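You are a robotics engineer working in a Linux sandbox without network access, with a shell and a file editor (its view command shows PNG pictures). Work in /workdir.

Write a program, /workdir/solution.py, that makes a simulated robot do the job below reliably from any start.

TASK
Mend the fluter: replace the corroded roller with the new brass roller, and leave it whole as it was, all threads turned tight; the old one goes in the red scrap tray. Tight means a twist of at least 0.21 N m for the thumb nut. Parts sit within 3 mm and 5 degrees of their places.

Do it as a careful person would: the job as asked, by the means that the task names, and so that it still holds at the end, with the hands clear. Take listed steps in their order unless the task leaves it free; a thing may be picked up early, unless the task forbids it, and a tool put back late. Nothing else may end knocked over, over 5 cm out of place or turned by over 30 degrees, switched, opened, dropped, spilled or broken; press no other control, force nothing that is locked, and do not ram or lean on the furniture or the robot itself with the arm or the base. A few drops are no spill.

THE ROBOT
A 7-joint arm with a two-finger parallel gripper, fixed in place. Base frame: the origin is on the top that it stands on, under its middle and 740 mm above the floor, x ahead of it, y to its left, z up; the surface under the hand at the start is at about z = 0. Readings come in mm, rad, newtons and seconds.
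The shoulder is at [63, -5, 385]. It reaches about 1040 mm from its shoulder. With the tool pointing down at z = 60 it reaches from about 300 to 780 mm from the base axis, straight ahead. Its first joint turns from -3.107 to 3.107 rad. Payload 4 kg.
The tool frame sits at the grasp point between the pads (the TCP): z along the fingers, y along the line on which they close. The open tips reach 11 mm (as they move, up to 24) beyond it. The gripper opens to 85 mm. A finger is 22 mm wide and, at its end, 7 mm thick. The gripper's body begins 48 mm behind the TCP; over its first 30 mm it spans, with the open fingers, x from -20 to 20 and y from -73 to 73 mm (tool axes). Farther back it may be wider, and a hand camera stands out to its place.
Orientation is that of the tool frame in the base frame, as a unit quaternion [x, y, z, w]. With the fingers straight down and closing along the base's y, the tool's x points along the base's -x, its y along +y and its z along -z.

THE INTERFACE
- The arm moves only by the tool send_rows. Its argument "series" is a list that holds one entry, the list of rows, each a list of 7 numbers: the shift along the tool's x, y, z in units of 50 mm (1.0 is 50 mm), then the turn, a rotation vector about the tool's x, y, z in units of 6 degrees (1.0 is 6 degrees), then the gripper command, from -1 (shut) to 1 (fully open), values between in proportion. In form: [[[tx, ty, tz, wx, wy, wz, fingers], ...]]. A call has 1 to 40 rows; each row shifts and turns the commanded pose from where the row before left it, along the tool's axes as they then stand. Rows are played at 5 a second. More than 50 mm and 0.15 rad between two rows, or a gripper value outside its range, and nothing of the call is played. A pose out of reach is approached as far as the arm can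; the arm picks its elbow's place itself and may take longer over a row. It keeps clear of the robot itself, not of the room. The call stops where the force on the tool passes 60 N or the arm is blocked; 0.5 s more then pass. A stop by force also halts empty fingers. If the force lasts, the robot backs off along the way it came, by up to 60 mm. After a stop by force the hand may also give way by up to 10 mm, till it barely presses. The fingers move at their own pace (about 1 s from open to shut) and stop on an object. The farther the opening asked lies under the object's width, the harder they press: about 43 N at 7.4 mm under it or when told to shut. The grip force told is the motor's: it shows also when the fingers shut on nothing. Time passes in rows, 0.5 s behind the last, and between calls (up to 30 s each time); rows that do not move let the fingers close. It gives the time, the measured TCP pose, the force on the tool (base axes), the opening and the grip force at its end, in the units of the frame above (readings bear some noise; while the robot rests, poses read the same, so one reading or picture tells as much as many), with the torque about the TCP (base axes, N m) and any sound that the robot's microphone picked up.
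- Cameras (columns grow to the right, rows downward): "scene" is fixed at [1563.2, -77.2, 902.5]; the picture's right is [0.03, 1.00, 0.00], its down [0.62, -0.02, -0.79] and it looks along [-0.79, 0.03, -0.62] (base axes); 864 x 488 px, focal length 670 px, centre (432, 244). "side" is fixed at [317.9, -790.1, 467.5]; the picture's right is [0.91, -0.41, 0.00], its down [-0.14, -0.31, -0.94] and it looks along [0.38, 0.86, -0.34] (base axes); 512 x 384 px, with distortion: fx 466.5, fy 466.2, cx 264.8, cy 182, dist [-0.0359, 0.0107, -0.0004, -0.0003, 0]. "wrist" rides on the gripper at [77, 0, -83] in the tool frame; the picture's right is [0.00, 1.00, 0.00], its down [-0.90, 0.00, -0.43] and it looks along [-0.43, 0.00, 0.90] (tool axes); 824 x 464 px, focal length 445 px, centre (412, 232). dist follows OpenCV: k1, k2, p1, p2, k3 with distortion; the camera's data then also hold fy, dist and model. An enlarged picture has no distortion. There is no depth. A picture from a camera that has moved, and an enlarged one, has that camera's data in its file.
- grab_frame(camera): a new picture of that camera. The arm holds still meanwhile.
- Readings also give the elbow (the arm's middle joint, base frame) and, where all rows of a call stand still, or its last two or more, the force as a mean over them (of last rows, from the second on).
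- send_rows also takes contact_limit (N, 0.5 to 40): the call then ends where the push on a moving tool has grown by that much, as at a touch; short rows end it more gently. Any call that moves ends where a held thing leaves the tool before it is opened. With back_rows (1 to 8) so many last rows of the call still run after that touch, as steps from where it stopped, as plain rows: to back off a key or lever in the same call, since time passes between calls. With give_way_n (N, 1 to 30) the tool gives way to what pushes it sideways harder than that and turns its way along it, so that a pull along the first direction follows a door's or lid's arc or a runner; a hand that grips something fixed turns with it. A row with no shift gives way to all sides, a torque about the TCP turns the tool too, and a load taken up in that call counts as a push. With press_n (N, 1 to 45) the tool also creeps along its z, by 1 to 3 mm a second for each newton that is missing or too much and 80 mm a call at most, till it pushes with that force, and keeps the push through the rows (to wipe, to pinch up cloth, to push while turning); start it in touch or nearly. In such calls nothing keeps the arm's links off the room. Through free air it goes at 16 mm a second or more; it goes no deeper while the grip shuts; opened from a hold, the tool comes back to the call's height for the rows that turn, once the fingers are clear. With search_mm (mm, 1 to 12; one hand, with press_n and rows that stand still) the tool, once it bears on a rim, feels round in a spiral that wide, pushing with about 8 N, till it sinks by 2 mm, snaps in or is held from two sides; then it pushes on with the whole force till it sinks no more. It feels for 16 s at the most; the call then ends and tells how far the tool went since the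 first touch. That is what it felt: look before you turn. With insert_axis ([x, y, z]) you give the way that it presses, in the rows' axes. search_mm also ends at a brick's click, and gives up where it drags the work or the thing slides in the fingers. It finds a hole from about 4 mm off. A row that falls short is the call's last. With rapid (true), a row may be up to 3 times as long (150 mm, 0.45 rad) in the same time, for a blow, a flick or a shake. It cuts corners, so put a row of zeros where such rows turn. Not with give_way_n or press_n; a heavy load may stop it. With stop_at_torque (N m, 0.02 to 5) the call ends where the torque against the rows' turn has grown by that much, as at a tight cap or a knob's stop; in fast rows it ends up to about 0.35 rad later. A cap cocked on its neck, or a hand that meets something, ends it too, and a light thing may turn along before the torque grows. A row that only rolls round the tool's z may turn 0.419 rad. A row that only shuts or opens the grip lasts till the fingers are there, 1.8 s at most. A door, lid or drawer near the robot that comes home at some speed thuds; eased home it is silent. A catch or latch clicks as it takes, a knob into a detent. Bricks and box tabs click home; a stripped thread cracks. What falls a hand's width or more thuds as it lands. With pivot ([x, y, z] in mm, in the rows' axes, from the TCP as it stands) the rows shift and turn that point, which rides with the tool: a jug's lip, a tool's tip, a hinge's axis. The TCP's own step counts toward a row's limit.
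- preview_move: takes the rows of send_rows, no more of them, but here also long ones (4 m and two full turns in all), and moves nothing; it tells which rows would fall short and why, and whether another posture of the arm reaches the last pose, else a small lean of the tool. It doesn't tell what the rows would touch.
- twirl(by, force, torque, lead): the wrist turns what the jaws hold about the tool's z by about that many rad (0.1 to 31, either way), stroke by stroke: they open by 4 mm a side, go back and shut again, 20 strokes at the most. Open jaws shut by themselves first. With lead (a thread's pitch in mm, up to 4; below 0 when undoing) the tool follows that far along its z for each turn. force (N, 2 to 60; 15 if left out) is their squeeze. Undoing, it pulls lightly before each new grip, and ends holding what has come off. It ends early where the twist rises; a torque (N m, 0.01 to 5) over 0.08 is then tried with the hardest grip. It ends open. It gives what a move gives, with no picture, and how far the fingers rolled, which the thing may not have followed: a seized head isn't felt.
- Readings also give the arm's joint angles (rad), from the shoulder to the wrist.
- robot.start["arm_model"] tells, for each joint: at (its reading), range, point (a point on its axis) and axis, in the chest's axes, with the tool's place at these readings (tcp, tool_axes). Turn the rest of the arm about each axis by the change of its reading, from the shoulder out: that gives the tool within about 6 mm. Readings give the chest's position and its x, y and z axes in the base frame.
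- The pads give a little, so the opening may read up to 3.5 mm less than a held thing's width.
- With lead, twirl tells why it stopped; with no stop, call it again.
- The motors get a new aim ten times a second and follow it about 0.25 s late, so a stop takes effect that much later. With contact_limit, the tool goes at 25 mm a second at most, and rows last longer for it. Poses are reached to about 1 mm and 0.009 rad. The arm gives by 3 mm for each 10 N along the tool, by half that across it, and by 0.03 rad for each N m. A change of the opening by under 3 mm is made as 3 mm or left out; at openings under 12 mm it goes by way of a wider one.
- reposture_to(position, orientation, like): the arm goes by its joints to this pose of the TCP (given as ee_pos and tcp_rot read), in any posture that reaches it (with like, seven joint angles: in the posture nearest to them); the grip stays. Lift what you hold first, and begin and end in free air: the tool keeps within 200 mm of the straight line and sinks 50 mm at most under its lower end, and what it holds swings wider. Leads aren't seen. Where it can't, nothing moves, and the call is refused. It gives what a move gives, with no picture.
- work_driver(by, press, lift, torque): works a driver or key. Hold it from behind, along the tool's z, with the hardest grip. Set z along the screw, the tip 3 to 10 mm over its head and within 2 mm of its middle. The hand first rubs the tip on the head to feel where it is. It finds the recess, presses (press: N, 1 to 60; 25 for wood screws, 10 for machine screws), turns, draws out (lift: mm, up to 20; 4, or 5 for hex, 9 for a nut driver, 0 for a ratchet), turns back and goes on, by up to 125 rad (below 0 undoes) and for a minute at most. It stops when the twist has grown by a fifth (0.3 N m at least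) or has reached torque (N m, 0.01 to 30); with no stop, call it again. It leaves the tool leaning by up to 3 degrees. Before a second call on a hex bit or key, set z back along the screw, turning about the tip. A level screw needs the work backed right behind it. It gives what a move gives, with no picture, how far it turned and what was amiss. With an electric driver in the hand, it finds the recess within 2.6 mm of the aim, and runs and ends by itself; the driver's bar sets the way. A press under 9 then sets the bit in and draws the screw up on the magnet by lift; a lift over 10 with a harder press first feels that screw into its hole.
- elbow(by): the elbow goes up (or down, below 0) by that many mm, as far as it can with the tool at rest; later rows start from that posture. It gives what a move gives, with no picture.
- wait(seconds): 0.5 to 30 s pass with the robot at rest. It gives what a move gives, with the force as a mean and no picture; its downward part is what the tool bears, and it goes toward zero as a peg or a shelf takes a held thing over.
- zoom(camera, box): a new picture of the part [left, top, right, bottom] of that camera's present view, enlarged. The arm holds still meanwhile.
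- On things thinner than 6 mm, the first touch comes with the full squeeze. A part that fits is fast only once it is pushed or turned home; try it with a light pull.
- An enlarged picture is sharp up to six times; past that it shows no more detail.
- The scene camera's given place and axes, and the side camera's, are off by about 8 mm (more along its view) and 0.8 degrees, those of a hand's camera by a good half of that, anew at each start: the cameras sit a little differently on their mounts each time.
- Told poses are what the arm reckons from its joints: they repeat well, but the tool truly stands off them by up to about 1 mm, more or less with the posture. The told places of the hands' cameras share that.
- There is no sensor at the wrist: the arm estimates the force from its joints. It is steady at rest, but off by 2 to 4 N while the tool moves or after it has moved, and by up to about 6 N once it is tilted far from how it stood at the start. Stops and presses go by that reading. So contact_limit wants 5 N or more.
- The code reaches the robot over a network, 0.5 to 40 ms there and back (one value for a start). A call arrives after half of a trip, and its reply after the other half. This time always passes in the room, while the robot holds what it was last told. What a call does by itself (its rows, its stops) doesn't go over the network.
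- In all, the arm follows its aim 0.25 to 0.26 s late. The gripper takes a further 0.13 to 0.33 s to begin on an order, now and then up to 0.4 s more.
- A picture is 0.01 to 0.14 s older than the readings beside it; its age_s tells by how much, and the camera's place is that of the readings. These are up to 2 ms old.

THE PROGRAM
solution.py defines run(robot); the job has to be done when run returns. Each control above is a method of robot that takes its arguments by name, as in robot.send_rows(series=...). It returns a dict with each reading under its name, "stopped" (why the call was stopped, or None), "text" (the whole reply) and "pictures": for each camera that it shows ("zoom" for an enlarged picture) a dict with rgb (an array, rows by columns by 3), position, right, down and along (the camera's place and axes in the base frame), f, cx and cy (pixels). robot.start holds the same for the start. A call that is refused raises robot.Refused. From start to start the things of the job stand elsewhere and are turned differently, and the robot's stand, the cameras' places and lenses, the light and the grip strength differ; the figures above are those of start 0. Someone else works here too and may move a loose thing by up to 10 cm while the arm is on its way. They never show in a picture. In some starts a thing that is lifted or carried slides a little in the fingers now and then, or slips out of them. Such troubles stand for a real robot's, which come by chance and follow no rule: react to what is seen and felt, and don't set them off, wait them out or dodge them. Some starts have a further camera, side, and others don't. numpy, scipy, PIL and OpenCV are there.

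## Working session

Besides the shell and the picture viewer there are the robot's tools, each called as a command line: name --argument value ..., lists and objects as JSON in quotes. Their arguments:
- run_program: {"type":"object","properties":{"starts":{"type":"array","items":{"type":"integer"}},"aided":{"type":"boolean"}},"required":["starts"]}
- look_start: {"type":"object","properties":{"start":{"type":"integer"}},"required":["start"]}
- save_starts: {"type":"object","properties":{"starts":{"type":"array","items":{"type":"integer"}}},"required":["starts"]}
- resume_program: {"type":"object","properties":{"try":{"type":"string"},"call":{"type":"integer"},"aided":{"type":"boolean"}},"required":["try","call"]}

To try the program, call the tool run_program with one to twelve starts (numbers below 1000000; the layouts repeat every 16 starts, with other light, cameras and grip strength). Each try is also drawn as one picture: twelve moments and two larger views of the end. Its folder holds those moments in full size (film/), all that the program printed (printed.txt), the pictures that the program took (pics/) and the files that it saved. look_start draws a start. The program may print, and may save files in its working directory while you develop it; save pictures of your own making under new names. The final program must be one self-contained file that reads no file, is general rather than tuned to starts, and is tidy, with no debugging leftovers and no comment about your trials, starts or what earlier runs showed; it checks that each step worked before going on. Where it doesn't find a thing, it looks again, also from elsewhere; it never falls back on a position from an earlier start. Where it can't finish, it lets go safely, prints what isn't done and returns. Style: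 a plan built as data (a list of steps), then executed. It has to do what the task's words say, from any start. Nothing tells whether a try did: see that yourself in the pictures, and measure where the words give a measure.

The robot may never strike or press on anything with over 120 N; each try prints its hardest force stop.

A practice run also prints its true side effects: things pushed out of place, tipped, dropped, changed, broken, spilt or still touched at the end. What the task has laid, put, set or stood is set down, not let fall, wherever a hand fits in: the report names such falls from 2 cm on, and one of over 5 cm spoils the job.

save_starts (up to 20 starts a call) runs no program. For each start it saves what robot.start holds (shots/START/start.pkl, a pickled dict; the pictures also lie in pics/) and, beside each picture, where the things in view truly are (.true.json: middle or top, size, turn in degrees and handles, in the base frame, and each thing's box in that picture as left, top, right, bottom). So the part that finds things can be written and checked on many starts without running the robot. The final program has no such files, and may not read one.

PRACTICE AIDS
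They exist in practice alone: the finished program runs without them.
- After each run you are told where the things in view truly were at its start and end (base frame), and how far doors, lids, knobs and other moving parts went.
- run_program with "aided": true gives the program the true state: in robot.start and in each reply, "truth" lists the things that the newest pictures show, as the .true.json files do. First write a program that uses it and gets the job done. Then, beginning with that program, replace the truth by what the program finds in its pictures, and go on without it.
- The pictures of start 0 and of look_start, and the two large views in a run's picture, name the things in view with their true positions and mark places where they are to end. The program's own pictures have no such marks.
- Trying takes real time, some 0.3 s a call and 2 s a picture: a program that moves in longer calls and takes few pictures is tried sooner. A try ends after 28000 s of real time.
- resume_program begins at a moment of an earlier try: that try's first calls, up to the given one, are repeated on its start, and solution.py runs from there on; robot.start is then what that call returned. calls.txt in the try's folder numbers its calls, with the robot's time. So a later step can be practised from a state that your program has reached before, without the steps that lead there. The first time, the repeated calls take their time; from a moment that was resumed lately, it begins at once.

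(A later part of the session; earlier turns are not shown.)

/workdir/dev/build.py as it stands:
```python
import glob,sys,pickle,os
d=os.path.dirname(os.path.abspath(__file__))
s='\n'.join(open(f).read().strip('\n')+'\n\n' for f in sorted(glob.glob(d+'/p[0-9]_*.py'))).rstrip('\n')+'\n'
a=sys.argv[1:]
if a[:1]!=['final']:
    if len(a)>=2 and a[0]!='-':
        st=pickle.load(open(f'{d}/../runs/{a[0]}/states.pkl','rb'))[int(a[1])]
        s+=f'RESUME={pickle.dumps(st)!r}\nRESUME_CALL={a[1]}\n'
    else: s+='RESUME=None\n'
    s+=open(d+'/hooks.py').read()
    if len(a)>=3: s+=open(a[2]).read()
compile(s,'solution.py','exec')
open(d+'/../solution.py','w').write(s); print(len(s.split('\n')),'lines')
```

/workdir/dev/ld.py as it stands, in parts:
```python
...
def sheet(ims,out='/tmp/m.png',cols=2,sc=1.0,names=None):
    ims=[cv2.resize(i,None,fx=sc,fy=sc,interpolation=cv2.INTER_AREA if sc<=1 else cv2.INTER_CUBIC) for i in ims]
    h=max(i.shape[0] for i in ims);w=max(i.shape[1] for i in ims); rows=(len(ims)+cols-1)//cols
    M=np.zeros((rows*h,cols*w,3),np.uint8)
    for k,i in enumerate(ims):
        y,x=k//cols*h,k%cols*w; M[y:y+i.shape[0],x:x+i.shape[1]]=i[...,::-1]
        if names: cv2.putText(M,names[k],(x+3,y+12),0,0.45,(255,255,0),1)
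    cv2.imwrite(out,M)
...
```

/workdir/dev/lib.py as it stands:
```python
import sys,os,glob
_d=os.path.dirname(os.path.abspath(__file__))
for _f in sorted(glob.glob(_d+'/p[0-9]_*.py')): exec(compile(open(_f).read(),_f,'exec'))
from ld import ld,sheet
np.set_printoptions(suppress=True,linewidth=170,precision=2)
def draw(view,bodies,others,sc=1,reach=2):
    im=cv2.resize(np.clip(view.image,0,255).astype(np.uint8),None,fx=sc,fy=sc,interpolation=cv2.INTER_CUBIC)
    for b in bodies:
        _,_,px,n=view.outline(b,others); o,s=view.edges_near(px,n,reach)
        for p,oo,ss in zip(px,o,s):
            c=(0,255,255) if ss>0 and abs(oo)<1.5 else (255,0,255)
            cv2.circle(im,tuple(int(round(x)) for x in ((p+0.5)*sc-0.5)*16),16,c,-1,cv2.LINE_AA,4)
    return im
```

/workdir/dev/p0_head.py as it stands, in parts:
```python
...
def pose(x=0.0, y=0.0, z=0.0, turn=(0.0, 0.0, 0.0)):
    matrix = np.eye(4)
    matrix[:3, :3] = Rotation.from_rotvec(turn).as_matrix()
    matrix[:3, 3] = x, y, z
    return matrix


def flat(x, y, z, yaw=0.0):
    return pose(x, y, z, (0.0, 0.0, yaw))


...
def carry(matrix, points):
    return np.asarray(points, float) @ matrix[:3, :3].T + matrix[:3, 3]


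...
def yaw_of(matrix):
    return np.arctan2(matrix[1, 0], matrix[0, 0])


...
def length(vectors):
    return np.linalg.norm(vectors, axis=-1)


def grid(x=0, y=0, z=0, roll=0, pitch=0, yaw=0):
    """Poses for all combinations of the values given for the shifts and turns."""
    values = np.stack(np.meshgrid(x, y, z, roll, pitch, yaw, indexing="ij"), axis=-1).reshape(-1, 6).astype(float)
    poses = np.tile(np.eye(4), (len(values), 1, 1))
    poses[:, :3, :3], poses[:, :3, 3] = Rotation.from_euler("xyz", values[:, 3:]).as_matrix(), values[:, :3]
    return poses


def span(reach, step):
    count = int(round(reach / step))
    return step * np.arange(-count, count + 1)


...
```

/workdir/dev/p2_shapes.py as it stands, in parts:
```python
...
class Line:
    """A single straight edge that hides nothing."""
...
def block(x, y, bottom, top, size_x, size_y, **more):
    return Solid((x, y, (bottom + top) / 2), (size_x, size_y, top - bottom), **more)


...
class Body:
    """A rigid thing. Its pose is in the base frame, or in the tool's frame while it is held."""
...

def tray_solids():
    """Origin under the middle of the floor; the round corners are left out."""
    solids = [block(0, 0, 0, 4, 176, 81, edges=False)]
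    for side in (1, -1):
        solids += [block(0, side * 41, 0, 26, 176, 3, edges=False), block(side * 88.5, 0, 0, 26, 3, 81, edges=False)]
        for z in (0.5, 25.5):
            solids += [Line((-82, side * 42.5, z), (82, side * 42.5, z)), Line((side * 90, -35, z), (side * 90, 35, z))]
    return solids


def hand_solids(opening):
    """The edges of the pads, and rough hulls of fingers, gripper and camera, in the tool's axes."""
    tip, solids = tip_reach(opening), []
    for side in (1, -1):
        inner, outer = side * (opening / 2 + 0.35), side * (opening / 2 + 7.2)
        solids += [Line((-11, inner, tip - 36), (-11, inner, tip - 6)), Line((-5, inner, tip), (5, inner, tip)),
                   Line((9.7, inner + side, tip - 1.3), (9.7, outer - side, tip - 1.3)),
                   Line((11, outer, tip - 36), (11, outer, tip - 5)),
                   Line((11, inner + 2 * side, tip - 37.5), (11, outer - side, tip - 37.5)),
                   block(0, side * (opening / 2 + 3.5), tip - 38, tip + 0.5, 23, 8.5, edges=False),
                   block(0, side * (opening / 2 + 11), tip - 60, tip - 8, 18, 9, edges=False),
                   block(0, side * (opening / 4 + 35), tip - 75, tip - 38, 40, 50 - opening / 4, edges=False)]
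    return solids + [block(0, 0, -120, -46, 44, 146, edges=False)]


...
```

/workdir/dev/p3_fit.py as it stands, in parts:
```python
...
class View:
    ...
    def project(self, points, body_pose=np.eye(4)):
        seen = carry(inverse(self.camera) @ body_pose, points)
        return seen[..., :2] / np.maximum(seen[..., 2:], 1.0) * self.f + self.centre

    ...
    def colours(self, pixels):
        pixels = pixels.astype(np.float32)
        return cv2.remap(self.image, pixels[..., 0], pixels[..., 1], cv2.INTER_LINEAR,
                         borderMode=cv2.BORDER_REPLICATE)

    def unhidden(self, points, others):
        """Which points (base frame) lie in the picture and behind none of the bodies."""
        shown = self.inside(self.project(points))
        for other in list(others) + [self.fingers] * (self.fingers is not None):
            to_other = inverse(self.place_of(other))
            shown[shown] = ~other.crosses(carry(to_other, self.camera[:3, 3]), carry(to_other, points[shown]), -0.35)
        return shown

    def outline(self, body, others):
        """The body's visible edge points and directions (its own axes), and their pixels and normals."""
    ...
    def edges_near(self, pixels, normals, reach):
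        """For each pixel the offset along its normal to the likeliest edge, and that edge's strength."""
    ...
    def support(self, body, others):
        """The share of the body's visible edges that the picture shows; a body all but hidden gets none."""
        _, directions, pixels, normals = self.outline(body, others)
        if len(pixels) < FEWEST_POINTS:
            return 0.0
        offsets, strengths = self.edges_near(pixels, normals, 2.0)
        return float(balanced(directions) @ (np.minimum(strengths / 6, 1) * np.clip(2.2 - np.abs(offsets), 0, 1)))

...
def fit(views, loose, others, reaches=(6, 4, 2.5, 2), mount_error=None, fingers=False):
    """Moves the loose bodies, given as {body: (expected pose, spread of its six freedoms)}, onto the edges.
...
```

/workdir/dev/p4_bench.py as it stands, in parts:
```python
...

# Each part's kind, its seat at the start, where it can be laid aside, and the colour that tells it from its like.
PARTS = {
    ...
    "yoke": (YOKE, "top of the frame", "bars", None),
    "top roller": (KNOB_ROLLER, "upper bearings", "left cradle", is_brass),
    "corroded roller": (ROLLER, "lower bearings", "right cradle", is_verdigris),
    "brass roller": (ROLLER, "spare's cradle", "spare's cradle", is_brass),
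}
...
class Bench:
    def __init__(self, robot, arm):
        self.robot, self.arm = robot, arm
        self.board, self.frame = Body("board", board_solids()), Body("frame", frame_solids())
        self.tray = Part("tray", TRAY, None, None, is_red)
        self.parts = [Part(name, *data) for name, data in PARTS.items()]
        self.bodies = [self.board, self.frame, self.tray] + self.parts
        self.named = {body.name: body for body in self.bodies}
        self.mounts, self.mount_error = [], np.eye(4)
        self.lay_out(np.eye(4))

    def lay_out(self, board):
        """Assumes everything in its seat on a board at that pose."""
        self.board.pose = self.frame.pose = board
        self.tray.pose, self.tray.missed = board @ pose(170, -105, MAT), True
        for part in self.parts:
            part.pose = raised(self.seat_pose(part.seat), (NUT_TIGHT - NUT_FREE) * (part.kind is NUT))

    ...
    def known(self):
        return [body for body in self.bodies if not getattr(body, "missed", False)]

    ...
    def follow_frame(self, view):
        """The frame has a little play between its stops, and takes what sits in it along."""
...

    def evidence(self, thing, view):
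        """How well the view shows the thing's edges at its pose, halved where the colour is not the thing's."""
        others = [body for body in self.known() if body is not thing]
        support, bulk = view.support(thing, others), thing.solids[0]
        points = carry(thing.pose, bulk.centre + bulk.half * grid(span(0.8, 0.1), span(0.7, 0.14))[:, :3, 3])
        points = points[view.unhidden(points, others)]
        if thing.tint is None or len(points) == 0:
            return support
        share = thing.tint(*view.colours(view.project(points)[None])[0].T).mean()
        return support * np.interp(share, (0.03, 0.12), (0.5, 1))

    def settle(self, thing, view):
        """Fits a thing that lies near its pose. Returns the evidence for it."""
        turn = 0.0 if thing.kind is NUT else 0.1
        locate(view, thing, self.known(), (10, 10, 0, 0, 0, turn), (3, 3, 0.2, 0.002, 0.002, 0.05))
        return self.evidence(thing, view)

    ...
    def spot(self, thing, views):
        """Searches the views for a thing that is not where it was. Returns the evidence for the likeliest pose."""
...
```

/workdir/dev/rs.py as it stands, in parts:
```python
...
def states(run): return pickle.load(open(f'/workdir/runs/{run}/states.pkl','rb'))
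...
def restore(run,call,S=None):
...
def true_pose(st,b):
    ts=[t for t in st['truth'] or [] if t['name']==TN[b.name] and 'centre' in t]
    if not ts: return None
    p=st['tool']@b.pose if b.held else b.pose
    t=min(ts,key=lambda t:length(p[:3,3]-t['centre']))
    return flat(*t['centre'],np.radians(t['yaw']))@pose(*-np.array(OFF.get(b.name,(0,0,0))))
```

View /tmp/m.png

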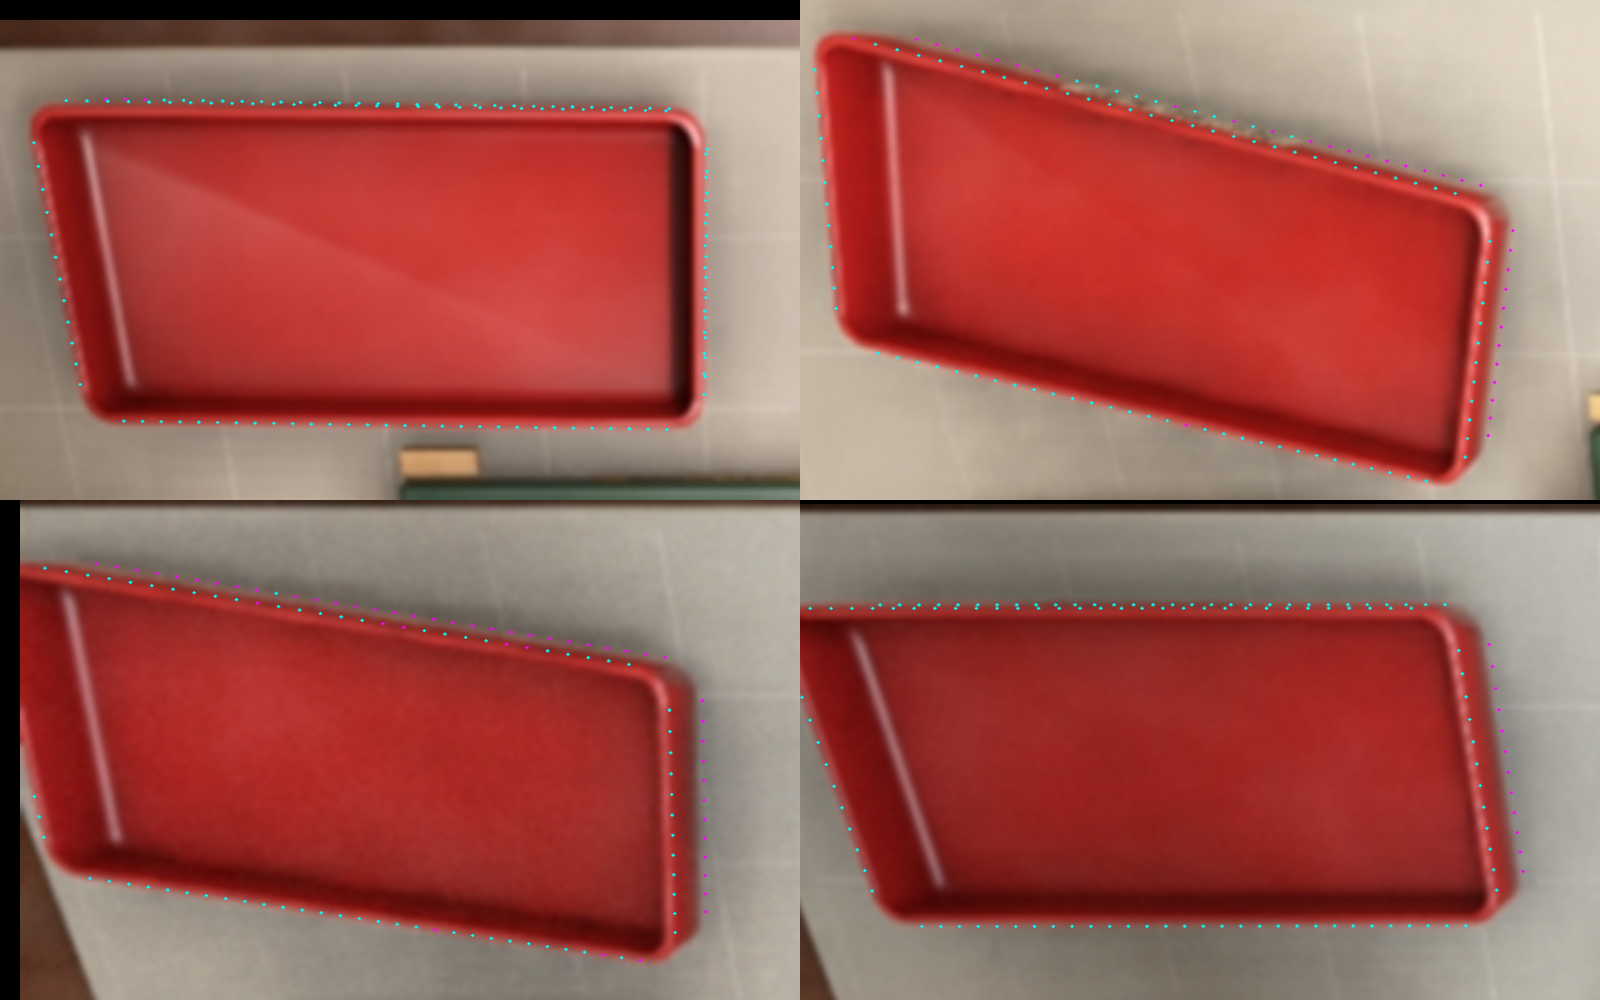

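```bash
cd /workdir/dev; cat > /tmp/a.py <<'E'
import sys; sys.path.insert(0,'/workdir/dev')
from rs import *
import re
data=[]
for s in range(2,14):
    run=f'014_start{s}'; S=states(run); ks=[k for k in sorted(S) if k>0][:2]
    j,v,st=restore(run,sorted(S)[4],S); b=j.bench
    tr=[x for x in S[ks[0]]['truth'] if 'tray' in x['name']][0]
    P=flat(*tr['top'][:2],9,np.radians(tr['yaw']))
    b.lay_out(b.board.pose)
    for k in ks:
        _,v,s0=restore(run,k,S); v.camera=v.told@b.mount_error; data.append((v,P,b.known()))
    for l in open(f'/workdir/runs/{run}/printed.txt'):
        m=re.match(r'\s*(\d+)\s+\S+\s+inspect (tray) ',l)
        if m and s!=10:
            j2,v,st=restore(run,int(m[1]),S); data.append((v,P,[x for x in j2.bench.known() if x.name!='tray']))
def mk(tx,ty,tz,bx,by,bz):
    so=[block(0,0,0,4,2*bx-2,2*by-2,edges=False)]
    for side in (1,-1):
        so+=[block(0,side*(by-1),0,tz,2*bx,2,edges=False),block(side*(bx-1),0,0,tz,2,2*by,edges=False),
             block(0,side*(ty-1.5),tz-2,tz,2*tx,3,edges=False),block(side*(tx-1.5),0,tz-2,tz,3,2*ty,edges=False)]
        for x,y,z in((tx,ty,tz),(bx,by,bz)):
            so+=[Line((-82,side*y,z),(82,side*y,z)),Line((side*x,-34,z),(side*x,34,z))]
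    return Body('t',so)
def ev(p):
    t=mk(*p); e=[];c=[];d=[]
    for v,P,o in data:
        t.pose=P; fit([v],{t:(P,(1,1,.1,.002,.002,.01))},o,(2.5,2))
        _,_,px,n=v.outline(t,o)
        if len(px)<14: continue
        of,stn=v.edges_near(px,n,2.5); e.append(np.mean(np.where(stn>3,np.minimum(of**2,4),4))); c.append(v.support(t,o)); d.append(length(t.pose[:2,3]-P[:2,3]))
    return np.mean(e)+0.2*np.mean(np.square(d)),np.mean(c),np.min(c),np.mean(d)
p=np.array([90,42,25.5,87.5,39.5,0.5]); best=ev(p); print(p,best)
for st in (1,0.5):
  for _ in range(2):
    for k in range(5):
        for sg in(1,-1):
            q=p.copy(); q[k]+=sg*st; r=ev(q)
            if r[0]<best[0]: p,best=q,r; break
  print(p,best)
E
python3 /tmp/a.py
```

```text
[90.  42.  25.5 87.5 39.5  0.5] (np.float64(0.845363465873382), np.float64(0.8736637020145193), np.float64(0.6639135688679441), np.float64(0.5288285444088815))
[89.  41.  25.5 87.5 40.5  0.5] (np.float64(0.4764293372744971), np.float64(0.97771983624844), np.float64(0.8547914113377414), np.float64(0.7153011398035393))
[89.  41.  25.  87.5 40.   0.5] (np.float64(0.4526736458072604), np.float64(0.9753758550877887), np.float64(0.7460151474738432), np.float64(0.7115411797733434))
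```

```bash
cd /workdir/dev; python3 - <<'E'
s=open('p2_shapes.py').read()
i=s.index('def tray_solids'); j=s.index('def hand_solids')
s=s[:i]+'''def tray_solids():
    """Origin under the middle of the floor; the round corners are left out."""
    solids = [block(0, 0, 0, 4, 172, 78, edges=False)]
    for side in (1, -1):
        solids += [block(0, side * 39, 0, 26, 172, 3, edges=False), block(side * 86, 0, 0, 26, 3, 78, edges=False)]
        for x, y, z in ((87.5, 40.5, 0.5), (89, 41, 25.5)):
            solids += [Line((-82, side * y, z), (82, side * y, z)), Line((side * x, -34, z), (side * x, 34, z))]
    return solids


'''+s[j:]
open('p2_shapes.py','w').write(s)
E
cat > /tmp/a.py <<'E'
import sys; sys.path.insert(0,'/workdir/dev')
from rs import *
import time
for s in range(2,14):
    run=f'014_start{s}'; S=states(run); ks=[k for k in sorted(S) if k>0][:3]
    j,v,st=restore(run,sorted(S)[4],S); b=j.bench
    vs=[]
    for k in ks[:2]:
        _,v,s0=restore(run,k,S); v.camera=v.told@b.mount_error; vs.append(v)
    b.lay_out(b.board.pose); t=time.time()
    e=b.spot(b.tray,vs[::-1])
    tr=[x for x in S[ks[0]]['truth'] if 'tray' in x['name']][0]
    print(s,'%.2f'%e,b.tray.pose[:2,3]-tr['top'][:2],'%.1f'%(np.degrees(yaw_of(b.tray.pose))-tr['yaw']),'%.1fs'%(time.time()-t))
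E
python3 /tmp/a.py; grep STEP ../runs/014_start2/printed.txt | tr '\n' ';' | tr -s ' '; python3 build.py 014_start2 $(grep "STEP 5" ../runs/014_start2/printed.txt | awk '{print $1}') x_drop.py
```

```text
2 0.93 [-0.82 -0.79] -0.0 1.1s
3 0.83 [0.98 2.18] 0.0 1.3s
4 0.99 [-1.6   1.49] 0.5 0.8s
5 0.92 [-1.24 -0.85] 0.0 1.0s
6 0.79 [ 1.78 -0.78] -0.0 1.5s
7 0.79 [-0.16  2.79] 0.2 0.8s
8 0.94 [-0.61 -0.67] -0.2 0.9s
9 0.85 [ 0.68 -0.36] 180.5 0.9s
10 0.99 [-0.5  -1.29] -0.3 0.9s
11 0.79 [0.34 1.95] 0.1 0.8s
12 0.94 [-0.95  0.06] 0.1 0.8s
13 0.79 [0.39 2.21] 0.3 0.8s
 0 0.0 STEP 0 survey; 10 14.4 STEP 1 unscrew knob-side nut; 49 125.2 STEP 2 move knob-side nut knob-side mat; 60 139.6 STEP 3 unscrew far nut; 100 241.0 STEP 4 move far nut far mat; 111 255.7 STEP 5 move yoke bars; 131 281.5 STEP 6 move top roller left cradle; 152 307.7 STEP 7 move corroded roller scrap tray; 177 341.2 STEP 8 move brass roller lower bearings; 199 372.9 STEP 9 move top roller upper bearings; 220 403.0 STEP 10 move yoke top of the frame; 241 432.1 STEP 11 move knob-side nut knob-side stud; 260 459.0 STEP 12 tighten knob-side nut knob-side stud; 290 609.8 STEP 13 move far nut far stud; 309 634.7 STEP 14 tighten far nut far stud; 348 763.3 STEP 15 withdraw;1541 lines
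```

resume_program --try "014_start2" --call 111 --aided true

```text
start 2: the program ran to its end; ended at 971 s after 287 calls; force stops 0; side effects: none; picture: runs/015_start2/film.png
truly, at the start (base frame, mm): new brass roller middle [476.0, 545.0, 33.0], turned 90.0 degrees; top roller middle [469.0, 329.0, 72.0], turned 90.0 degrees; green yoke middle [470.0, 320.0, 88.0], turned 90.0 degrees; thumb nut middle [453.0, 265.0, 106.0], turned 90.0 degrees; thumb nut middle [487.0, 375.0, 106.0], turned 90.0 degrees; corroded roller middle [470.0, 320.0, 46.0], turned 90.0 degrees; red scrap tray top [575.0, 545.0, 13.0], turned 90.0 degrees; fluter frame middle [470.0, 320.0, 60.0], turned 90.0 degrees; fluter work board middle [485.0, 320.0, 20.0], turned 90.0 degrees; fluter leaflet middle [212.0, 329.0, 133.0], turned 91.0 degrees
truly, at the end (base frame, mm): new brass roller middle [476.0, 545.0, 33.0], turned 90.0 degrees; top roller middle [470.0, 330.0, 72.0], turned 90.0 degrees; green yoke middle [477.0, 84.0, 23.0], turned 90.0 degrees; thumb nut middle [365.0, 275.0, 16.0], turned 76.0 degrees; thumb nut middle [366.0, 367.0, 16.0], turned 89.0 degrees; corroded roller middle [470.0, 320.0, 46.0], turned 90.0 degrees; red scrap tray top [575.0, 545.0, 13.0], turned 90.0 degrees; fluter frame middle [470.0, 320.0, 60.0], turned 90.0 degrees; fluter work board middle [485.0, 320.0, 20.0], turned 90.0 degrees
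Stopped: the top roller is not to be seen. Not done:
  move top roller: left cradle
  move corroded roller: scrap tray
  move brass roller: lower bearings
  move top roller: upper bearings
  move yoke: top of the frame
  move knob-side nut: knob-side stud
  tighten knob-side nut: knob-side stud
  move far nut: far stud
  tighten far nut: far stud
  withdraw
```

```bash
cd /workdir; ls runs/015_start2; cut -c1-175 runs/015_start2/log.txt | head -50
```

```text
calls.txt
film
film.png
log.txt
pics
printed.txt
solution.py
states.pkl
 111  255.8 STEP 5 move yoke bars
 115  259.5   inspect yoke 0.89 [0.8, -0.4, 99.2, -0.0, -0.0] ERR [0.9, -0.7, 0.4] yaw -0.1 tilt 0 | F [-0.2, -0.4, 0.0, -0.1] ERR [-0.1, -0.8, 0.0] yaw -0.1
 117  263.0     feel False [0.8, -0.6, 107.1, -0.0, -0.1] goal z 107.2 [-0.5, -0.4, 0.2]
 117  263.0     in_hand [0.0, -0.0, 8.0, -0.0] open 68
 118  265.0     grip 54.0 42.9 [0.9, -0.5, 107.1, -0.0, -0.1]
 122  270.9 !! DROP yoke [-235.0, -5.0, 165.0, 0.0, -0.0]
 122  270.9 !! TROUBLE in lower dropped [-235.2, -4.7, 164.7, 0.0, 0.1] 76.1
 132  281.0   spot yoke 2 0.88 [-253.0, -7.0, 39.9, 0.3, 8.5] up 0.99 ERR [-0.4, -0.2, 0.3] yaw 0.2 tilt 8
 136  294.9   inspect yoke 0.99 [-252.5, -6.6, 40.0, 0.3, 8.4] ERR [0.1, 0.2, 0.4] yaw 0.3 tilt 8 | F [-0.2, -0.4, 0.0, -0.1] ERR [-0.1, -0.8, 0.0] yaw -0.1
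 138  298.7     feel False [-253.0, -5.9, 48.1, 0.4, 8.5] goal z 47.9 [0.1, -1.4, 0.5]
 138  298.7     in_hand [0.0, -0.0, 8.0, -0.0] open 68
 139  300.4     grip 54.0 42.6 [-253.3, -6.4, 48.3, 0.5, 8.4]
 145  309.0   held yoke 0.94 [0.1, 0.1, 8.1, 0.0] ERR [0.7, 0.4, 0.3] yaw -0.2 tilt 0
 147  314.1     feel True [-235.0, -6.4, 43.2, -0.1, 0.1] goal z 38.6 [-0.1, -1.1, -3.3]
 147  314.1   lower yoke bars True | F [-0.2, -0.4, 0.0, -0.1] ERR [-0.1, -0.8, 0.0] yaw -0.1
 152  318.5   inspect yoke 0.98 [-234.8, -6.7, 34.6, -0.2, -0.0] ERR [1.3, 0.1, 0.9] yaw -0.2 tilt 0 | F [-0.2, -0.4, 0.0, -0.1] ERR [-0.1, -0.8, 0.0] yaw -0.1
 152  318.5 STEP 6 move top roller left cradle
 157  323.4   inspect top roller 0.42 [-0.2, -0.4, 72.0, -0.1, -0.0] ERR [-0.6, -0.8, 0.0] yaw -0.1 tilt 10 | F [0.2, -0.3, 0.0, -0.0] ERR [0.3, -0.6, 0.0] yaw -0.1 
 164  331.2   spot top roller 2 0.46 [-0.2, -0.4, 72.0, -0.1, -0.0] up 1.00 ERR [-0.6, -0.8, 0.0] yaw -0.1 tilt 10
 167  340.2   spot top roller 3 0.45 [-0.2, -0.4, 72.0, -0.1, -0.0] up 1.00 ERR [-0.6, -0.8, 0.0] yaw -0.1 tilt 10
 170  352.2   spot top roller 4 0.45 [-0.2, -0.4, 72.0, -0.1, -0.0] up 1.00 ERR [-0.6, -0.8, 0.0] yaw -0.1 tilt 10
 174  363.5   spot top roller 4 0.44 [-0.2, -0.4, 72.0, -0.1, -0.0] up 1.00 ERR [-0.6, -0.8, 0.0] yaw -0.1 tilt 10
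 177  371.6   spot top roller 4 0.44 [-0.2, -0.4, 72.0, -0.1, -0.0] up 1.00 ERR [-0.6, -0.8, 0.0] yaw -0.1 tilt 10
 180  380.3   spot top roller 4 0.41 [-0.2, -0.4, 72.0, -0.1, -0.0] up 1.00 ERR [-0.6, -0.8, 0.0] yaw -0.1 tilt 10
 183  389.6   spot top roller 4 0.44 [-0.2, -0.4, 72.0, -0.1, -0.0] up 1.00 ERR [-0.6, -0.8, 0.0] yaw -0.1 tilt 10
 186  398.8   spot top roller 4 0.46 [-0.2, -0.4, 72.0, -0.1, -0.0] up 1.00 ERR [-0.6, -0.8, 0.0] yaw -0.1 tilt 10
 186  398.8 !! TROUBLE in find the top roller is not to be seen [-300.0, -89.7, 299.5, -90.2, 0.0] 85.2
 194  411.8   spot top roller 2 0.44 [-0.2, -0.4, 72.0, -0.1, -0.0] up 1.00 ERR [-0.6, -0.8, 0.0] yaw -0.1 tilt 10
 197  421.2   spot top roller 3 0.44 [-0.2, -0.4, 72.0, -0.1, -0.0] up 1.00 ERR [-0.6, -0.8, 0.0] yaw -0.1 tilt 10
 200  433.4   spot top roller 4 0.44 [-0.2, -0.4, 72.0, -0.1, -0.0] up 1.00 ERR [-0.6, -0.8, 0.0] yaw -0.1 tilt 10
 204  445.2   spot top roller 4 0.43 [-0.2, -0.4, 72.0, -0.1, -0.0] up 1.00 ERR [-0.6, -0.8, 0.0] yaw -0.1 tilt 10
 207  453.2   spot top roller 4 0.43 [-0.2, -0.4, 72.0, -0.1, -0.0] up 1.00 ERR [-0.6, -0.8, 0.0] yaw -0.1 tilt 10
 210  462.1   spot top roller 4 0.41 [-0.2, -0.4, 72.0, -0.1, -0.0] up 1.00 ERR [-0.6, -0.8, 0.0] yaw -0.1 tilt 10
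 213  471.4   spot top roller 4 0.43 [-0.2, -0.4, 72.0, -0.1, -0.0] up 1.00 ERR [-0.6, -0.8, 0.0] yaw -0.1 tilt 10
 216  480.2   spot top roller 4 0.44 [-0.2, -0.4, 72.0, -0.1, -0.0] up 1.00 ERR [-0.6, -0.8, 0.0] yaw -0.1 tilt 10
 216  480.2 !! TROUBLE in find the top roller is not to be seen [-299.5, -89.3, 299.2, -89.8, 0.0] 85.2
 224  494.2   spot top roller 2 0.45 [-0.2, -0.4, 72.0, -0.1, -0.0] up 1.00 ERR [-0.6, -0.8, 0.0] yaw -0.1 tilt 10
 227  503.4   spot top roller 3 0.45 [-0.2, -0.4, 72.0, -0.1, -0.0] up 1.00 ERR [-0.6, -0.8, 0.0] yaw -0.1 tilt 10
 230  515.5   spot top roller 4 0.44 [-0.2, -0.4, 72.0, -0.1, -0.0] up 1.00 ERR [-0.6, -0.8, 0.0] yaw -0.1 tilt 10
 234  527.3   spot top roller 4 0.43 [-0.2, -0.4, 72.0, -0.1, -0.0] up 1.00 ERR [-0.6, -0.8, 0.0] yaw -0.1 tilt 10
 237  535.4   spot top roller 4 0.43 [-0.2, -0.4, 72.0, -0.1, -0.0] up 1.00 ERR [-0.6, -0.8, 0.0] yaw -0.1 tilt 10
 240  544.2   spot top roller 4 0.42 [-0.2, -0.4, 72.0, -0.1, -0.0] up 1.00 ERR [-0.6, -0.8, 0.0] yaw -0.1 tilt 10
 243  553.6   spot top roller 4 0.44 [-0.2, -0.4, 72.0, -0.1, -0.0] up 1.00 ERR [-0.6, -0.8, 0.0] yaw -0.1 tilt 10
 246  562.5   spot top roller 4 0.45 [-0.2, -0.4, 72.0, -0.1, -0.0] up 1.00 ERR [-0.6, -0.8, 0.0] yaw -0.1 tilt 10
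 246  562.5 !! TROUBLE in find the top roller is not to be seen [-300.0, -88.6, 299.1, -90.2, 0.0] 85.2
 254  576.6   spot top roller 2 0.44 [-0.2, -0.4, 72.0, -0.1, -0.0] up 1.00 ERR [-0.6, -0.8, 0.0] yaw -0.1 tilt 10
 257  585.9   spot top roller 3 0.44 [-0.2, -0.4, 72.0, -0.1, -0.0] up 1.00 ERR [-0.6, -0.8, 0.0] yaw -0.1 tilt 10
 260  598.2   spot top roller 4 0.45 [-0.2, -0.4, 72.0, -0.1, -0.0] up 1.00 ERR [-0.6, -0.8, 0.0] yaw -0.1 tilt 10
 264  610.0   spot top roller 4 0.44 [-0.2, -0.4, 72.0, -0.1, -0.0] up 1.00 ERR [-0.6, -0.8, 0.0] yaw -0.1 tilt 10
 267  618.1   spot top roller 4 0.44 [-0.2, -0.4, 72.0, -0.1, -0.0] up 1.00 ERR [-0.6, -0.8, 0.0] yaw -0.1 tilt 10
```

```bash
cd /workdir/dev; cat > /tmp/a.py <<'E'
import sys; sys.path.insert(0,'/workdir/dev')
from rs import *
S=states('015_start2'); ims=[]
for k in (157,164):
    j,v,st=restore('015_start2',k,S); ims.append(np.clip(v.image,0,255).astype(np.uint8))
sheet(ims,sc=0.7)
E
python3 /tmp/a.py
```

```text
(no output)
```

View /tmp/m.png

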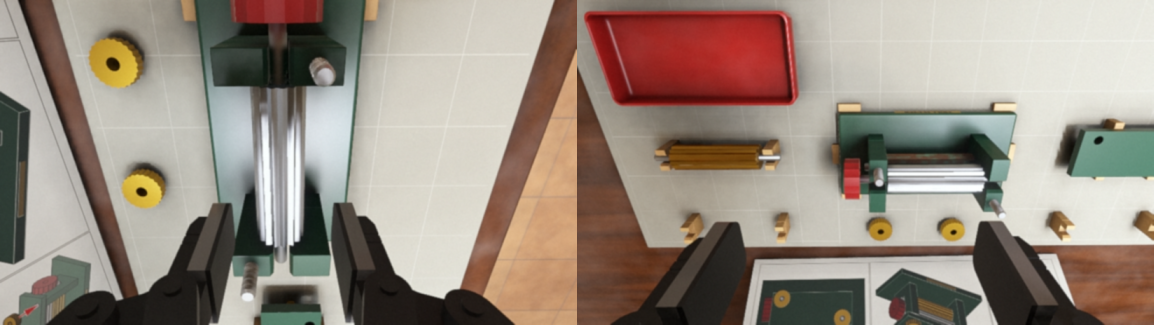

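```bash
cd /workdir/dev; python3 - <<'E'
s=open('p4_bench.py').read()
s=s.replace('"left cradle", is_brass),','"left cradle", (-1, is_red)),').replace('"right cradle", is_verdigris),','"right cradle", (0, is_verdigris)),').replace('''"spare's cradle", is_brass),''','''"spare's cradle", (0, is_brass)),''').replace('None, None, is_red)','None, None, (0, is_red))')
s=s.replace("# Each part's kind, its seat at the start, where it can be laid aside, and the colour that tells it from its like.","# Each part's kind, its seat at the start, where it can be laid aside, and which of its solids has a telling colour.")
i=s.index('        support, bulk = view.support'); j=s.index('    def settle')
s=s[:i]+'''        support = view.support(thing, others)
        if thing.tint is None:
            return support
        solid, has_colour = thing.solids[thing.tint[0]], thing.tint[1]
        points = carry(thing.pose, solid.centre + solid.half * grid(span(0.8, 0.1), span(0.7, 0.14))[:, :3, 3])
        points = points[view.unhidden(points, others)]
        if len(points) < 30:
            return support
        share = has_colour(*view.colours(view.project(points)[None])[0].T).mean()
        return support * np.interp(share, (0.03, 0.12), (0.5, 1))

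'''+s[j:]
open('p4_bench.py','w').write(s)
E
cat > /tmp/a.py <<'E'
import sys; sys.path.insert(0,'/workdir/dev')
from rs import *
import re,collections
R=collections.defaultdict(list)
for s in range(2,14):
    run=f'014_start{s}'; S=states(run)
    for l in open(f'/workdir/runs/{run}/printed.txt'):
        m=re.match(r'\s*(\d+)\s+\S+\s+inspect (.*?) [01]\.',l)
        if not m or (s==10 and int(m[1])>175): continue
        j,v,st=restore(run,int(m[1]),S); b=j.bench; t=b.named[m[2]]
        b.follow_frame(v); e=b.settle(t,v); sh=1
        if t.tint:
            so,f=t.solids[t.tint[0]],t.tint[1]
            p=carry(t.pose,so.centre+so.half*grid(span(.8,.1),span(.7,.14))[:,:3,3]); p=p[v.unhidden(p,[o for o in b.known() if o is not t])]
            sh=f(*v.colours(v.project(p)[None])[0].T).mean() if len(p)>=30 else 2
        R[m[2]].append((e,sh))
for k,v in R.items(): v=np.array(v); print(k,len(v),'evidence',np.sort(v[:,0])[:5],'share',np.sort(v[:,1])[:6])
E
python3 /tmp/a.py;  python3 build.py 014_start2 131 x_drop.py
```

```text
knob-side nut 57 evidence [0.88 0.9  0.91 0.92 0.92] share [1. 1. 1. 1. 1. 1.]
far nut 57 evidence [0.82 0.86 0.87 0.88 0.88] share [1. 1. 1. 1. 1. 1.]
yoke 46 evidence [0.71 0.76 0.79 0.84 0.85] share [1. 1. 1. 1. 1. 1.]
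top roller 46 evidence [0.8  0.84 0.84 0.85 0.86] share [0.48 0.55 0.63 0.77 0.78 0.94]
corroded roller 23 evidence [0.75 0.76 0.77 0.77 0.77] share [0.24 0.24 0.26 0.26 0.28 0.29]
tray 11 evidence [0.9  0.94 0.96 0.96 0.99] share [1. 1. 1. 1. 1. 1.]
brass roller 22 evidence [0.76 0.8  0.81 0.81 0.81] share [0.63 0.64 0.65 0.65 0.66 0.66]
1544 lines
```

resume_program --try "014_start2" --call 131 --aided true

```text
start 2: the program ran to its end; ended at 841 s after 316 calls; force stops 0; side effects: fl worn was dropped, not set down; picture: runs/016_start2/film.png
truly, at the start (base frame, mm): new brass roller middle [476.0, 545.0, 33.0], turned 90.0 degrees; top roller middle [469.0, 329.0, 72.0], turned 90.0 degrees; green yoke middle [470.0, 320.0, 88.0], turned 90.0 degrees; thumb nut middle [453.0, 265.0, 106.0], turned 90.0 degrees; thumb nut middle [487.0, 375.0, 106.0], turned 90.0 degrees; corroded roller middle [470.0, 320.0, 46.0], turned 90.0 degrees; red scrap tray top [575.0, 545.0, 13.0], turned 90.0 degrees; fluter frame middle [470.0, 320.0, 60.0], turned 90.0 degrees; fluter work board middle [485.0, 320.0, 20.0], turned 90.0 degrees; fluter leaflet middle [212.0, 329.0, 133.0], turned 91.0 degrees
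truly, at the end (base frame, mm): new brass roller middle [470.0, 321.0, 46.0], turned 90.0 degrees; top roller middle [470.0, 331.0, 72.0], turned 90.0 degrees; green yoke middle [471.0, 321.0, 88.0], turned 90.0 degrees; thumb nut middle [453.0, 265.0, 106.0], turned 0.0 degrees; thumb nut middle [487.0, 375.0, 106.0], turned 7.0 degrees; corroded roller middle [604.0, 536.0, 26.0], turned 89.0 degrees; red scrap tray top [577.0, 545.0, 13.0], turned 89.0 degrees; fluter frame middle [470.0, 320.0, 60.0], turned 90.0 degrees; fluter work board middle [485.0, 320.0, 20.0], turned 90.0 degrees; fluter leaflet middle [212.0, 329.0, 133.0], turned 91.0 degrees; red scrap tray middle [577.0, 545.0, 22.0], turned 89.0 degrees
Stopped: the arm does not reach far enough. Not done:
  move far nut: far stud
  tighten far nut: far stud
  withdraw
```

```bash
cd /workdir; cat > dev/lg.sh <<'E'
#!/bin/bash
# short log of a run
grep -E "${2:-STEP|DROP|spot|TROUBLE|draw_clear|STOP|REACH|FAILED|CRASH|held|lower}" /workdir/runs/$1/log.txt | sed -e 's/| F .*//' -e 's/ in lower dropped.*//' -e 's/, /,/g' | grep -v '!! TROUBLE$' | tr -s ' ' | cut -c1-150
E
chmod +x dev/lg.sh; dev/lg.sh 016_start2 | head -75
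```

```text
 131 281.6 STEP 6 move top roller left cradle
 143 297.3 !! DROP top roller [-235.0,95.0,165.0,0.0,-0.0]
 153 307.2 spot top roller 2 0.92 [-234.2,95.0,33.0,-0.2,0.0] up 1.00 ERR [0.4,-0.2,0.0] yaw -0.2 tilt 39
 157 315.2 STEP 7 move corroded roller scrap tray
 173 335.5 !! DROP corroded roller [225.1,-69.4,171.3,0.3,0.0]
 183 345.4 spot corroded roller 2 0.73 [215.8,-133.6,26.8,0.6,-0.0] up 1.00 ERR [0.8,-0.1,0.8] yaw 1.6 tilt 79
 187 352.8 STEP 8 move brass roller lower bearings
 198 366.1 !! DROP brass roller [225.5,-5.6,76.8,-0.0,0.0]
 198 366.1 !! TROUBLE in lift dropped [225.3,-5.4,87.8,0.4,0.1] 47.5
 209 377.5 spot brass roller 2 0.89 [226.5,-4.4,33.0,0.1,-0.0] up 1.00 ERR [0.6,0.1,-0.0] yaw 0.0 tilt 6
 222 397.2 held brass roller 0.93 [-0.2,0.2,13.0,-0.0] ERR [0.3,-0.3,0.1] yaw -0.2 tilt 6
 225 408.1 lower brass roller lower bearings True 
 230 412.1 STEP 9 move top roller upper bearings
 243 430.7 !! DROP top roller [0.7,-0.7,147.5,-0.0,-0.0]
 254 441.9 spot top roller 2 0.91 [1.2,-0.3,72.0,0.6,-0.0] up 1.00 ERR [-0.3,-0.6,0.0] yaw 0.5 tilt 10
 258 450.3 STEP 10 move yoke top of the frame
 270 467.1 !! DROP yoke [-78.1,-2.1,165.0,0.0,-0.0]
 280 477.4 spot yoke 2 0.59 [-136.9,-32.7,66.3,-3.7,8.2] up 0.87 ERR [-6.1,-6.8,13.0] yaw 6.3 tilt 34
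 283 487.3 spot yoke 3 0.86 [-132.9,-25.3,52.8,-10.0,19.1] up 0.82 ERR [0.1,0.1,-0.1] yaw -0.1 tilt 34
 298 512.2 held yoke 0.88 [0.8,0.3,7.8,-0.1] ERR [0.8,-0.0,-0.1] yaw 0.1 tilt 1
 300 518.3 lower yoke top of the frame True 
 305 522.5 STEP 11 move knob-side nut knob-side stud
 316 538.0 !! DROP knob-side nut [55.2,-17.9,165.0,-45.0,-0.0]
 326 546.9 spot knob-side nut 2 0.92 [103.6,-95.0,22.6,90.0,0.0] up 1.00 ERR [0.6,-0.5,-0.4] yaw -24.0 tilt 0
 338 564.0 held knob-side nut 0.96 [-0.1,0.1,12.0,-0.0] ERR [-0.2,0.1,-1.2] yaw 21.3 tilt 0
 340 569.8 lower knob-side nut knob-side stud True 
 345 574.0 STEP 12 tighten knob-side nut knob-side stud
 358 606.4 STOP stopped in row 7: the torque grew by the amount asked; the commanded pose is now the measured one [-1.1,0.6,-1.2]
 367 745.9 STEP 13 move far nut far stud
 377 759.2 !! DROP far nut [-45.5,104.8,143.0,-45.0,-0.0]
 377 759.2 !! TROUBLE in lift dropped [-45.7,105.1,153.5,-45.0,0.1] 51.6
 387 768.3 spot far nut 2 0.89 [-55.5,95.2,18.7,90.0,0.0] up 1.00 ERR [0.6,-0.1,-4.3] yaw -15.0 tilt 180
 400 786.8 held far nut 0.90 [-0.5,0.1,16.0,0.0] ERR [0.4,-0.5,-4.3] yaw 30.3 tilt 180
 402 792.6 lower far nut far stud True 
 414 803.3 spot far nut 2 0.91 [-54.9,16.9,99.7,-89.9,-0.2] up -1.00 ERR [0.0,-0.4,0.7] yaw 0.0 tilt 180
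 415 803.3 REACH ['out of reach,approached as far as the arm can: row 8 (row 8: joint 6 at its end (1 is at the shoulder); short by 5.0 mm and 0.07 ra
 416 807.9 REACH ['out of reach,approached as far as the arm can: row 1 (row 1: joint 6 at its end (1 is at the shoulder); short by 7.0 mm and 0.105 r
 416 808.6 !! TROUBLE in inspect the arm does not reach far enough [-13.1,-19.8,234.1,-101.5,-0.1] 43.7
 419 810.9 REACH ['out of reach,approached as far as the arm can: row 1 (row 1: joint 6 at its end (1 is at the shoulder); short by 5.0 mm and 0.087 r
 420 812.1 REACH ['out of reach,approached as far as the arm can: row 1 (row 1: joint 6 at its end (1 is at the shoulder); short by 6.0 mm and 0.105 r
 420 812.9 !! TROUBLE in inspect the arm does not reach far enough [-18.1,-5.2,246.8,-101.5,0.2] 43.7
 423 815.3 REACH ['out of reach,approached as far as the arm can: row 1 (row 1: joint 6 at its end (1 is at the shoulder); short by 8.0 mm and 0.122 r
 424 816.6 REACH ['out of reach,approached as far as the arm can: row 1 (row 1: joint 6 at its end (1 is at the shoulder); short by 6.0 mm and 0.105 r
 424 817.3 !! TROUBLE in inspect the arm does not reach far enough [-15.8,3.2,259.0,-101.5,0.7] 43.7
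 426 818.6 REACH ['out of reach,approached as far as the arm can: row 2 (row 2: joint 6 at its end (1 is at the shoulder); short by 6.0 mm and 0.017 r
 428 820.3 REACH ['out of reach,approached as far as the arm can: row 1 (row 1: joint 6 at its end (1 is at the shoulder); short by 7.0 mm and 0.105 r
 429 821.6 REACH ['out of reach,approached as far as the arm can: row 1 (row 1: joint 6 at its end (1 is at the shoulder); short by 3.0 mm and 0.087 r
 429 822.4 !! TROUBLE in inspect the arm does not reach far enough [-14.5,10.9,268.8,-100.3,1.7] 43.7
 431 823.8 REACH ['out of reach,approached as far as the arm can: row 2 (row 2: joint 6 at its end (1 is at the shoulder); short by 4.0 mm and 0.0 rad
 433 825.6 REACH ['out of reach,approached as far as the arm can: row 1 (row 1: joint 6 at its end (1 is at the shoulder); short by 7.0 mm and 0.105 r
 434 826.9 REACH ['out of reach,approached as far as the arm can: row 1 (row 1: joint 6 at its end (1 is at the shoulder); short by 3.0 mm and 0.087 r
 434 827.7 !! TROUBLE in inspect the arm does not reach far enough [-12.8,17.7,276.7,-99.3,3.0] 43.7
 436 829.0 REACH ['out of reach,approached as far as the arm can: row 1 (row 1: joint 6 at its end (1 is at the shoulder); short by 4.0 mm and 0.0 rad
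 438 830.7 REACH ['out of reach,approached as far as the arm can: row 1 (row 1: joint 6 at its end (1 is at the shoulder); short by 7.0 mm and 0.105 r
 439 832.0 REACH ['out of reach,approached as far as the arm can: row 1 (row 1: joint 6 at its end (1 is at the shoulder); short by 7.0 mm and 0.105 r
 439 832.7 !! TROUBLE in inspect the arm does not reach far enough [-7.8,20.0,284.5,-98.8,3.5] 43.7
 441 834.0 REACH ['out of reach,approached as far as the arm can: row 1 (row 1: joint 6 at its end (1 is at the shoulder); short by 5.0 mm and 0.0 rad
 443 835.7 REACH ['out of reach,approached as far as the arm can: row 1 (row 1: joint 6 at its end (1 is at the shoulder); short by 7.0 mm and 0.105 r
 444 837.0 REACH ['out of reach,approached as far as the arm can: row 1 (row 1: joint 6 at its end (1 is at the shoulder); short by 7.0 mm and 0.105 r
 444 837.7 !! TROUBLE in inspect the arm does not reach far enough [-3.9,23.1,292.5,-98.4,4.5] 43.7
 444 837.7 !! FAILED the arm does not reach far enough
 444 837.7 STEP 14 recover
 446 839.1 REACH ['out of reach,approached as far as the arm can: row 1 (row 1: joint 6 at its end (1 is at the shoulder); short by 4.0 mm and 0.017 r
```

```bash
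cd /workdir/dev; grep -A3 "spot far nut 2 0.89" ../runs/016_start2/log.txt | cut -c1-150; cat > /tmp/a.py <<'E'
import sys; sys.path.insert(0,'/workdir/dev')
from rs import *
S=states('016_start2'); ims=[]
ks=[k for k in sorted(S) if 380<k<415]; print(ks)
for k in ks[:4]+[k for k in sorted(S) if 322<k<335][:3]:
    j,v,st=restore('016_start2',k,S)
    if v is None: continue
    n=j.bench.named['far nut' if k>350 else 'knob-side nut']
    t=true_pose(st,n) if n.held else j.bench.board.pose@(pose(-55.5,95.2,18) if k>350 else pose(103.6,-95,22))
    c=v.project(t[:3,3]).astype(int); im=np.pad(np.clip(v.image,0,255).astype(np.uint8),((60,60),(60,60),(0,0)))
    ims.append(im[c[1]:c[1]+120,c[0]:c[0]+120])
sheet(ims,cols=4,sc=2.5)
m=j.robot.start['arm_model']; print(m['range']); print(m['point'])
E
python3 /tmp/a.py
```

```text
 387  768.3   spot far nut 2 0.89 [-55.5, 95.2, 18.7, 90.0, 0.0] up 1.00 ERR [0.6, -0.1, -4.3] yaw -15.0 tilt 180
 391  774.6   inspect far nut 0.84 [-55.4, 95.1, 18.7, 90.0, 0.0] ERR [0.7, -0.2, -4.3] yaw -15.0 tilt 180 | F [0.1, -1.0, 0.0, 0.2] ERR [0.2, -1.4, 0
 393  777.9     feel False [-55.2, 94.3, 34.9, -44.8, 0.0] goal z 34.7 [-0.4, -0.2, -1.2]
 393  777.9     in_hand [-0.0, -0.0, 16.0, 0.0] open 43.4
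[384, 387, 391, 400, 407, 411, 414]
[[-3.05433, 3.05433], [-2.19911, 2.19911], [-3.05433, 3.05433], [0.03491, 2.53073], [-3.05433, 3.05433], [-2.04204, 2.04204], [-3.05433, 3.05433]]
[[60.0, 0.0, -128.3], [62.8, -4.6, 0.0], [147.7, 40.5, 187.3], [224.9, 95.6, 375.2], [352.1, 232.8, 283.1], [418.8, 300.3, 235.9], [418.6, 300.3, 68.5]]
```

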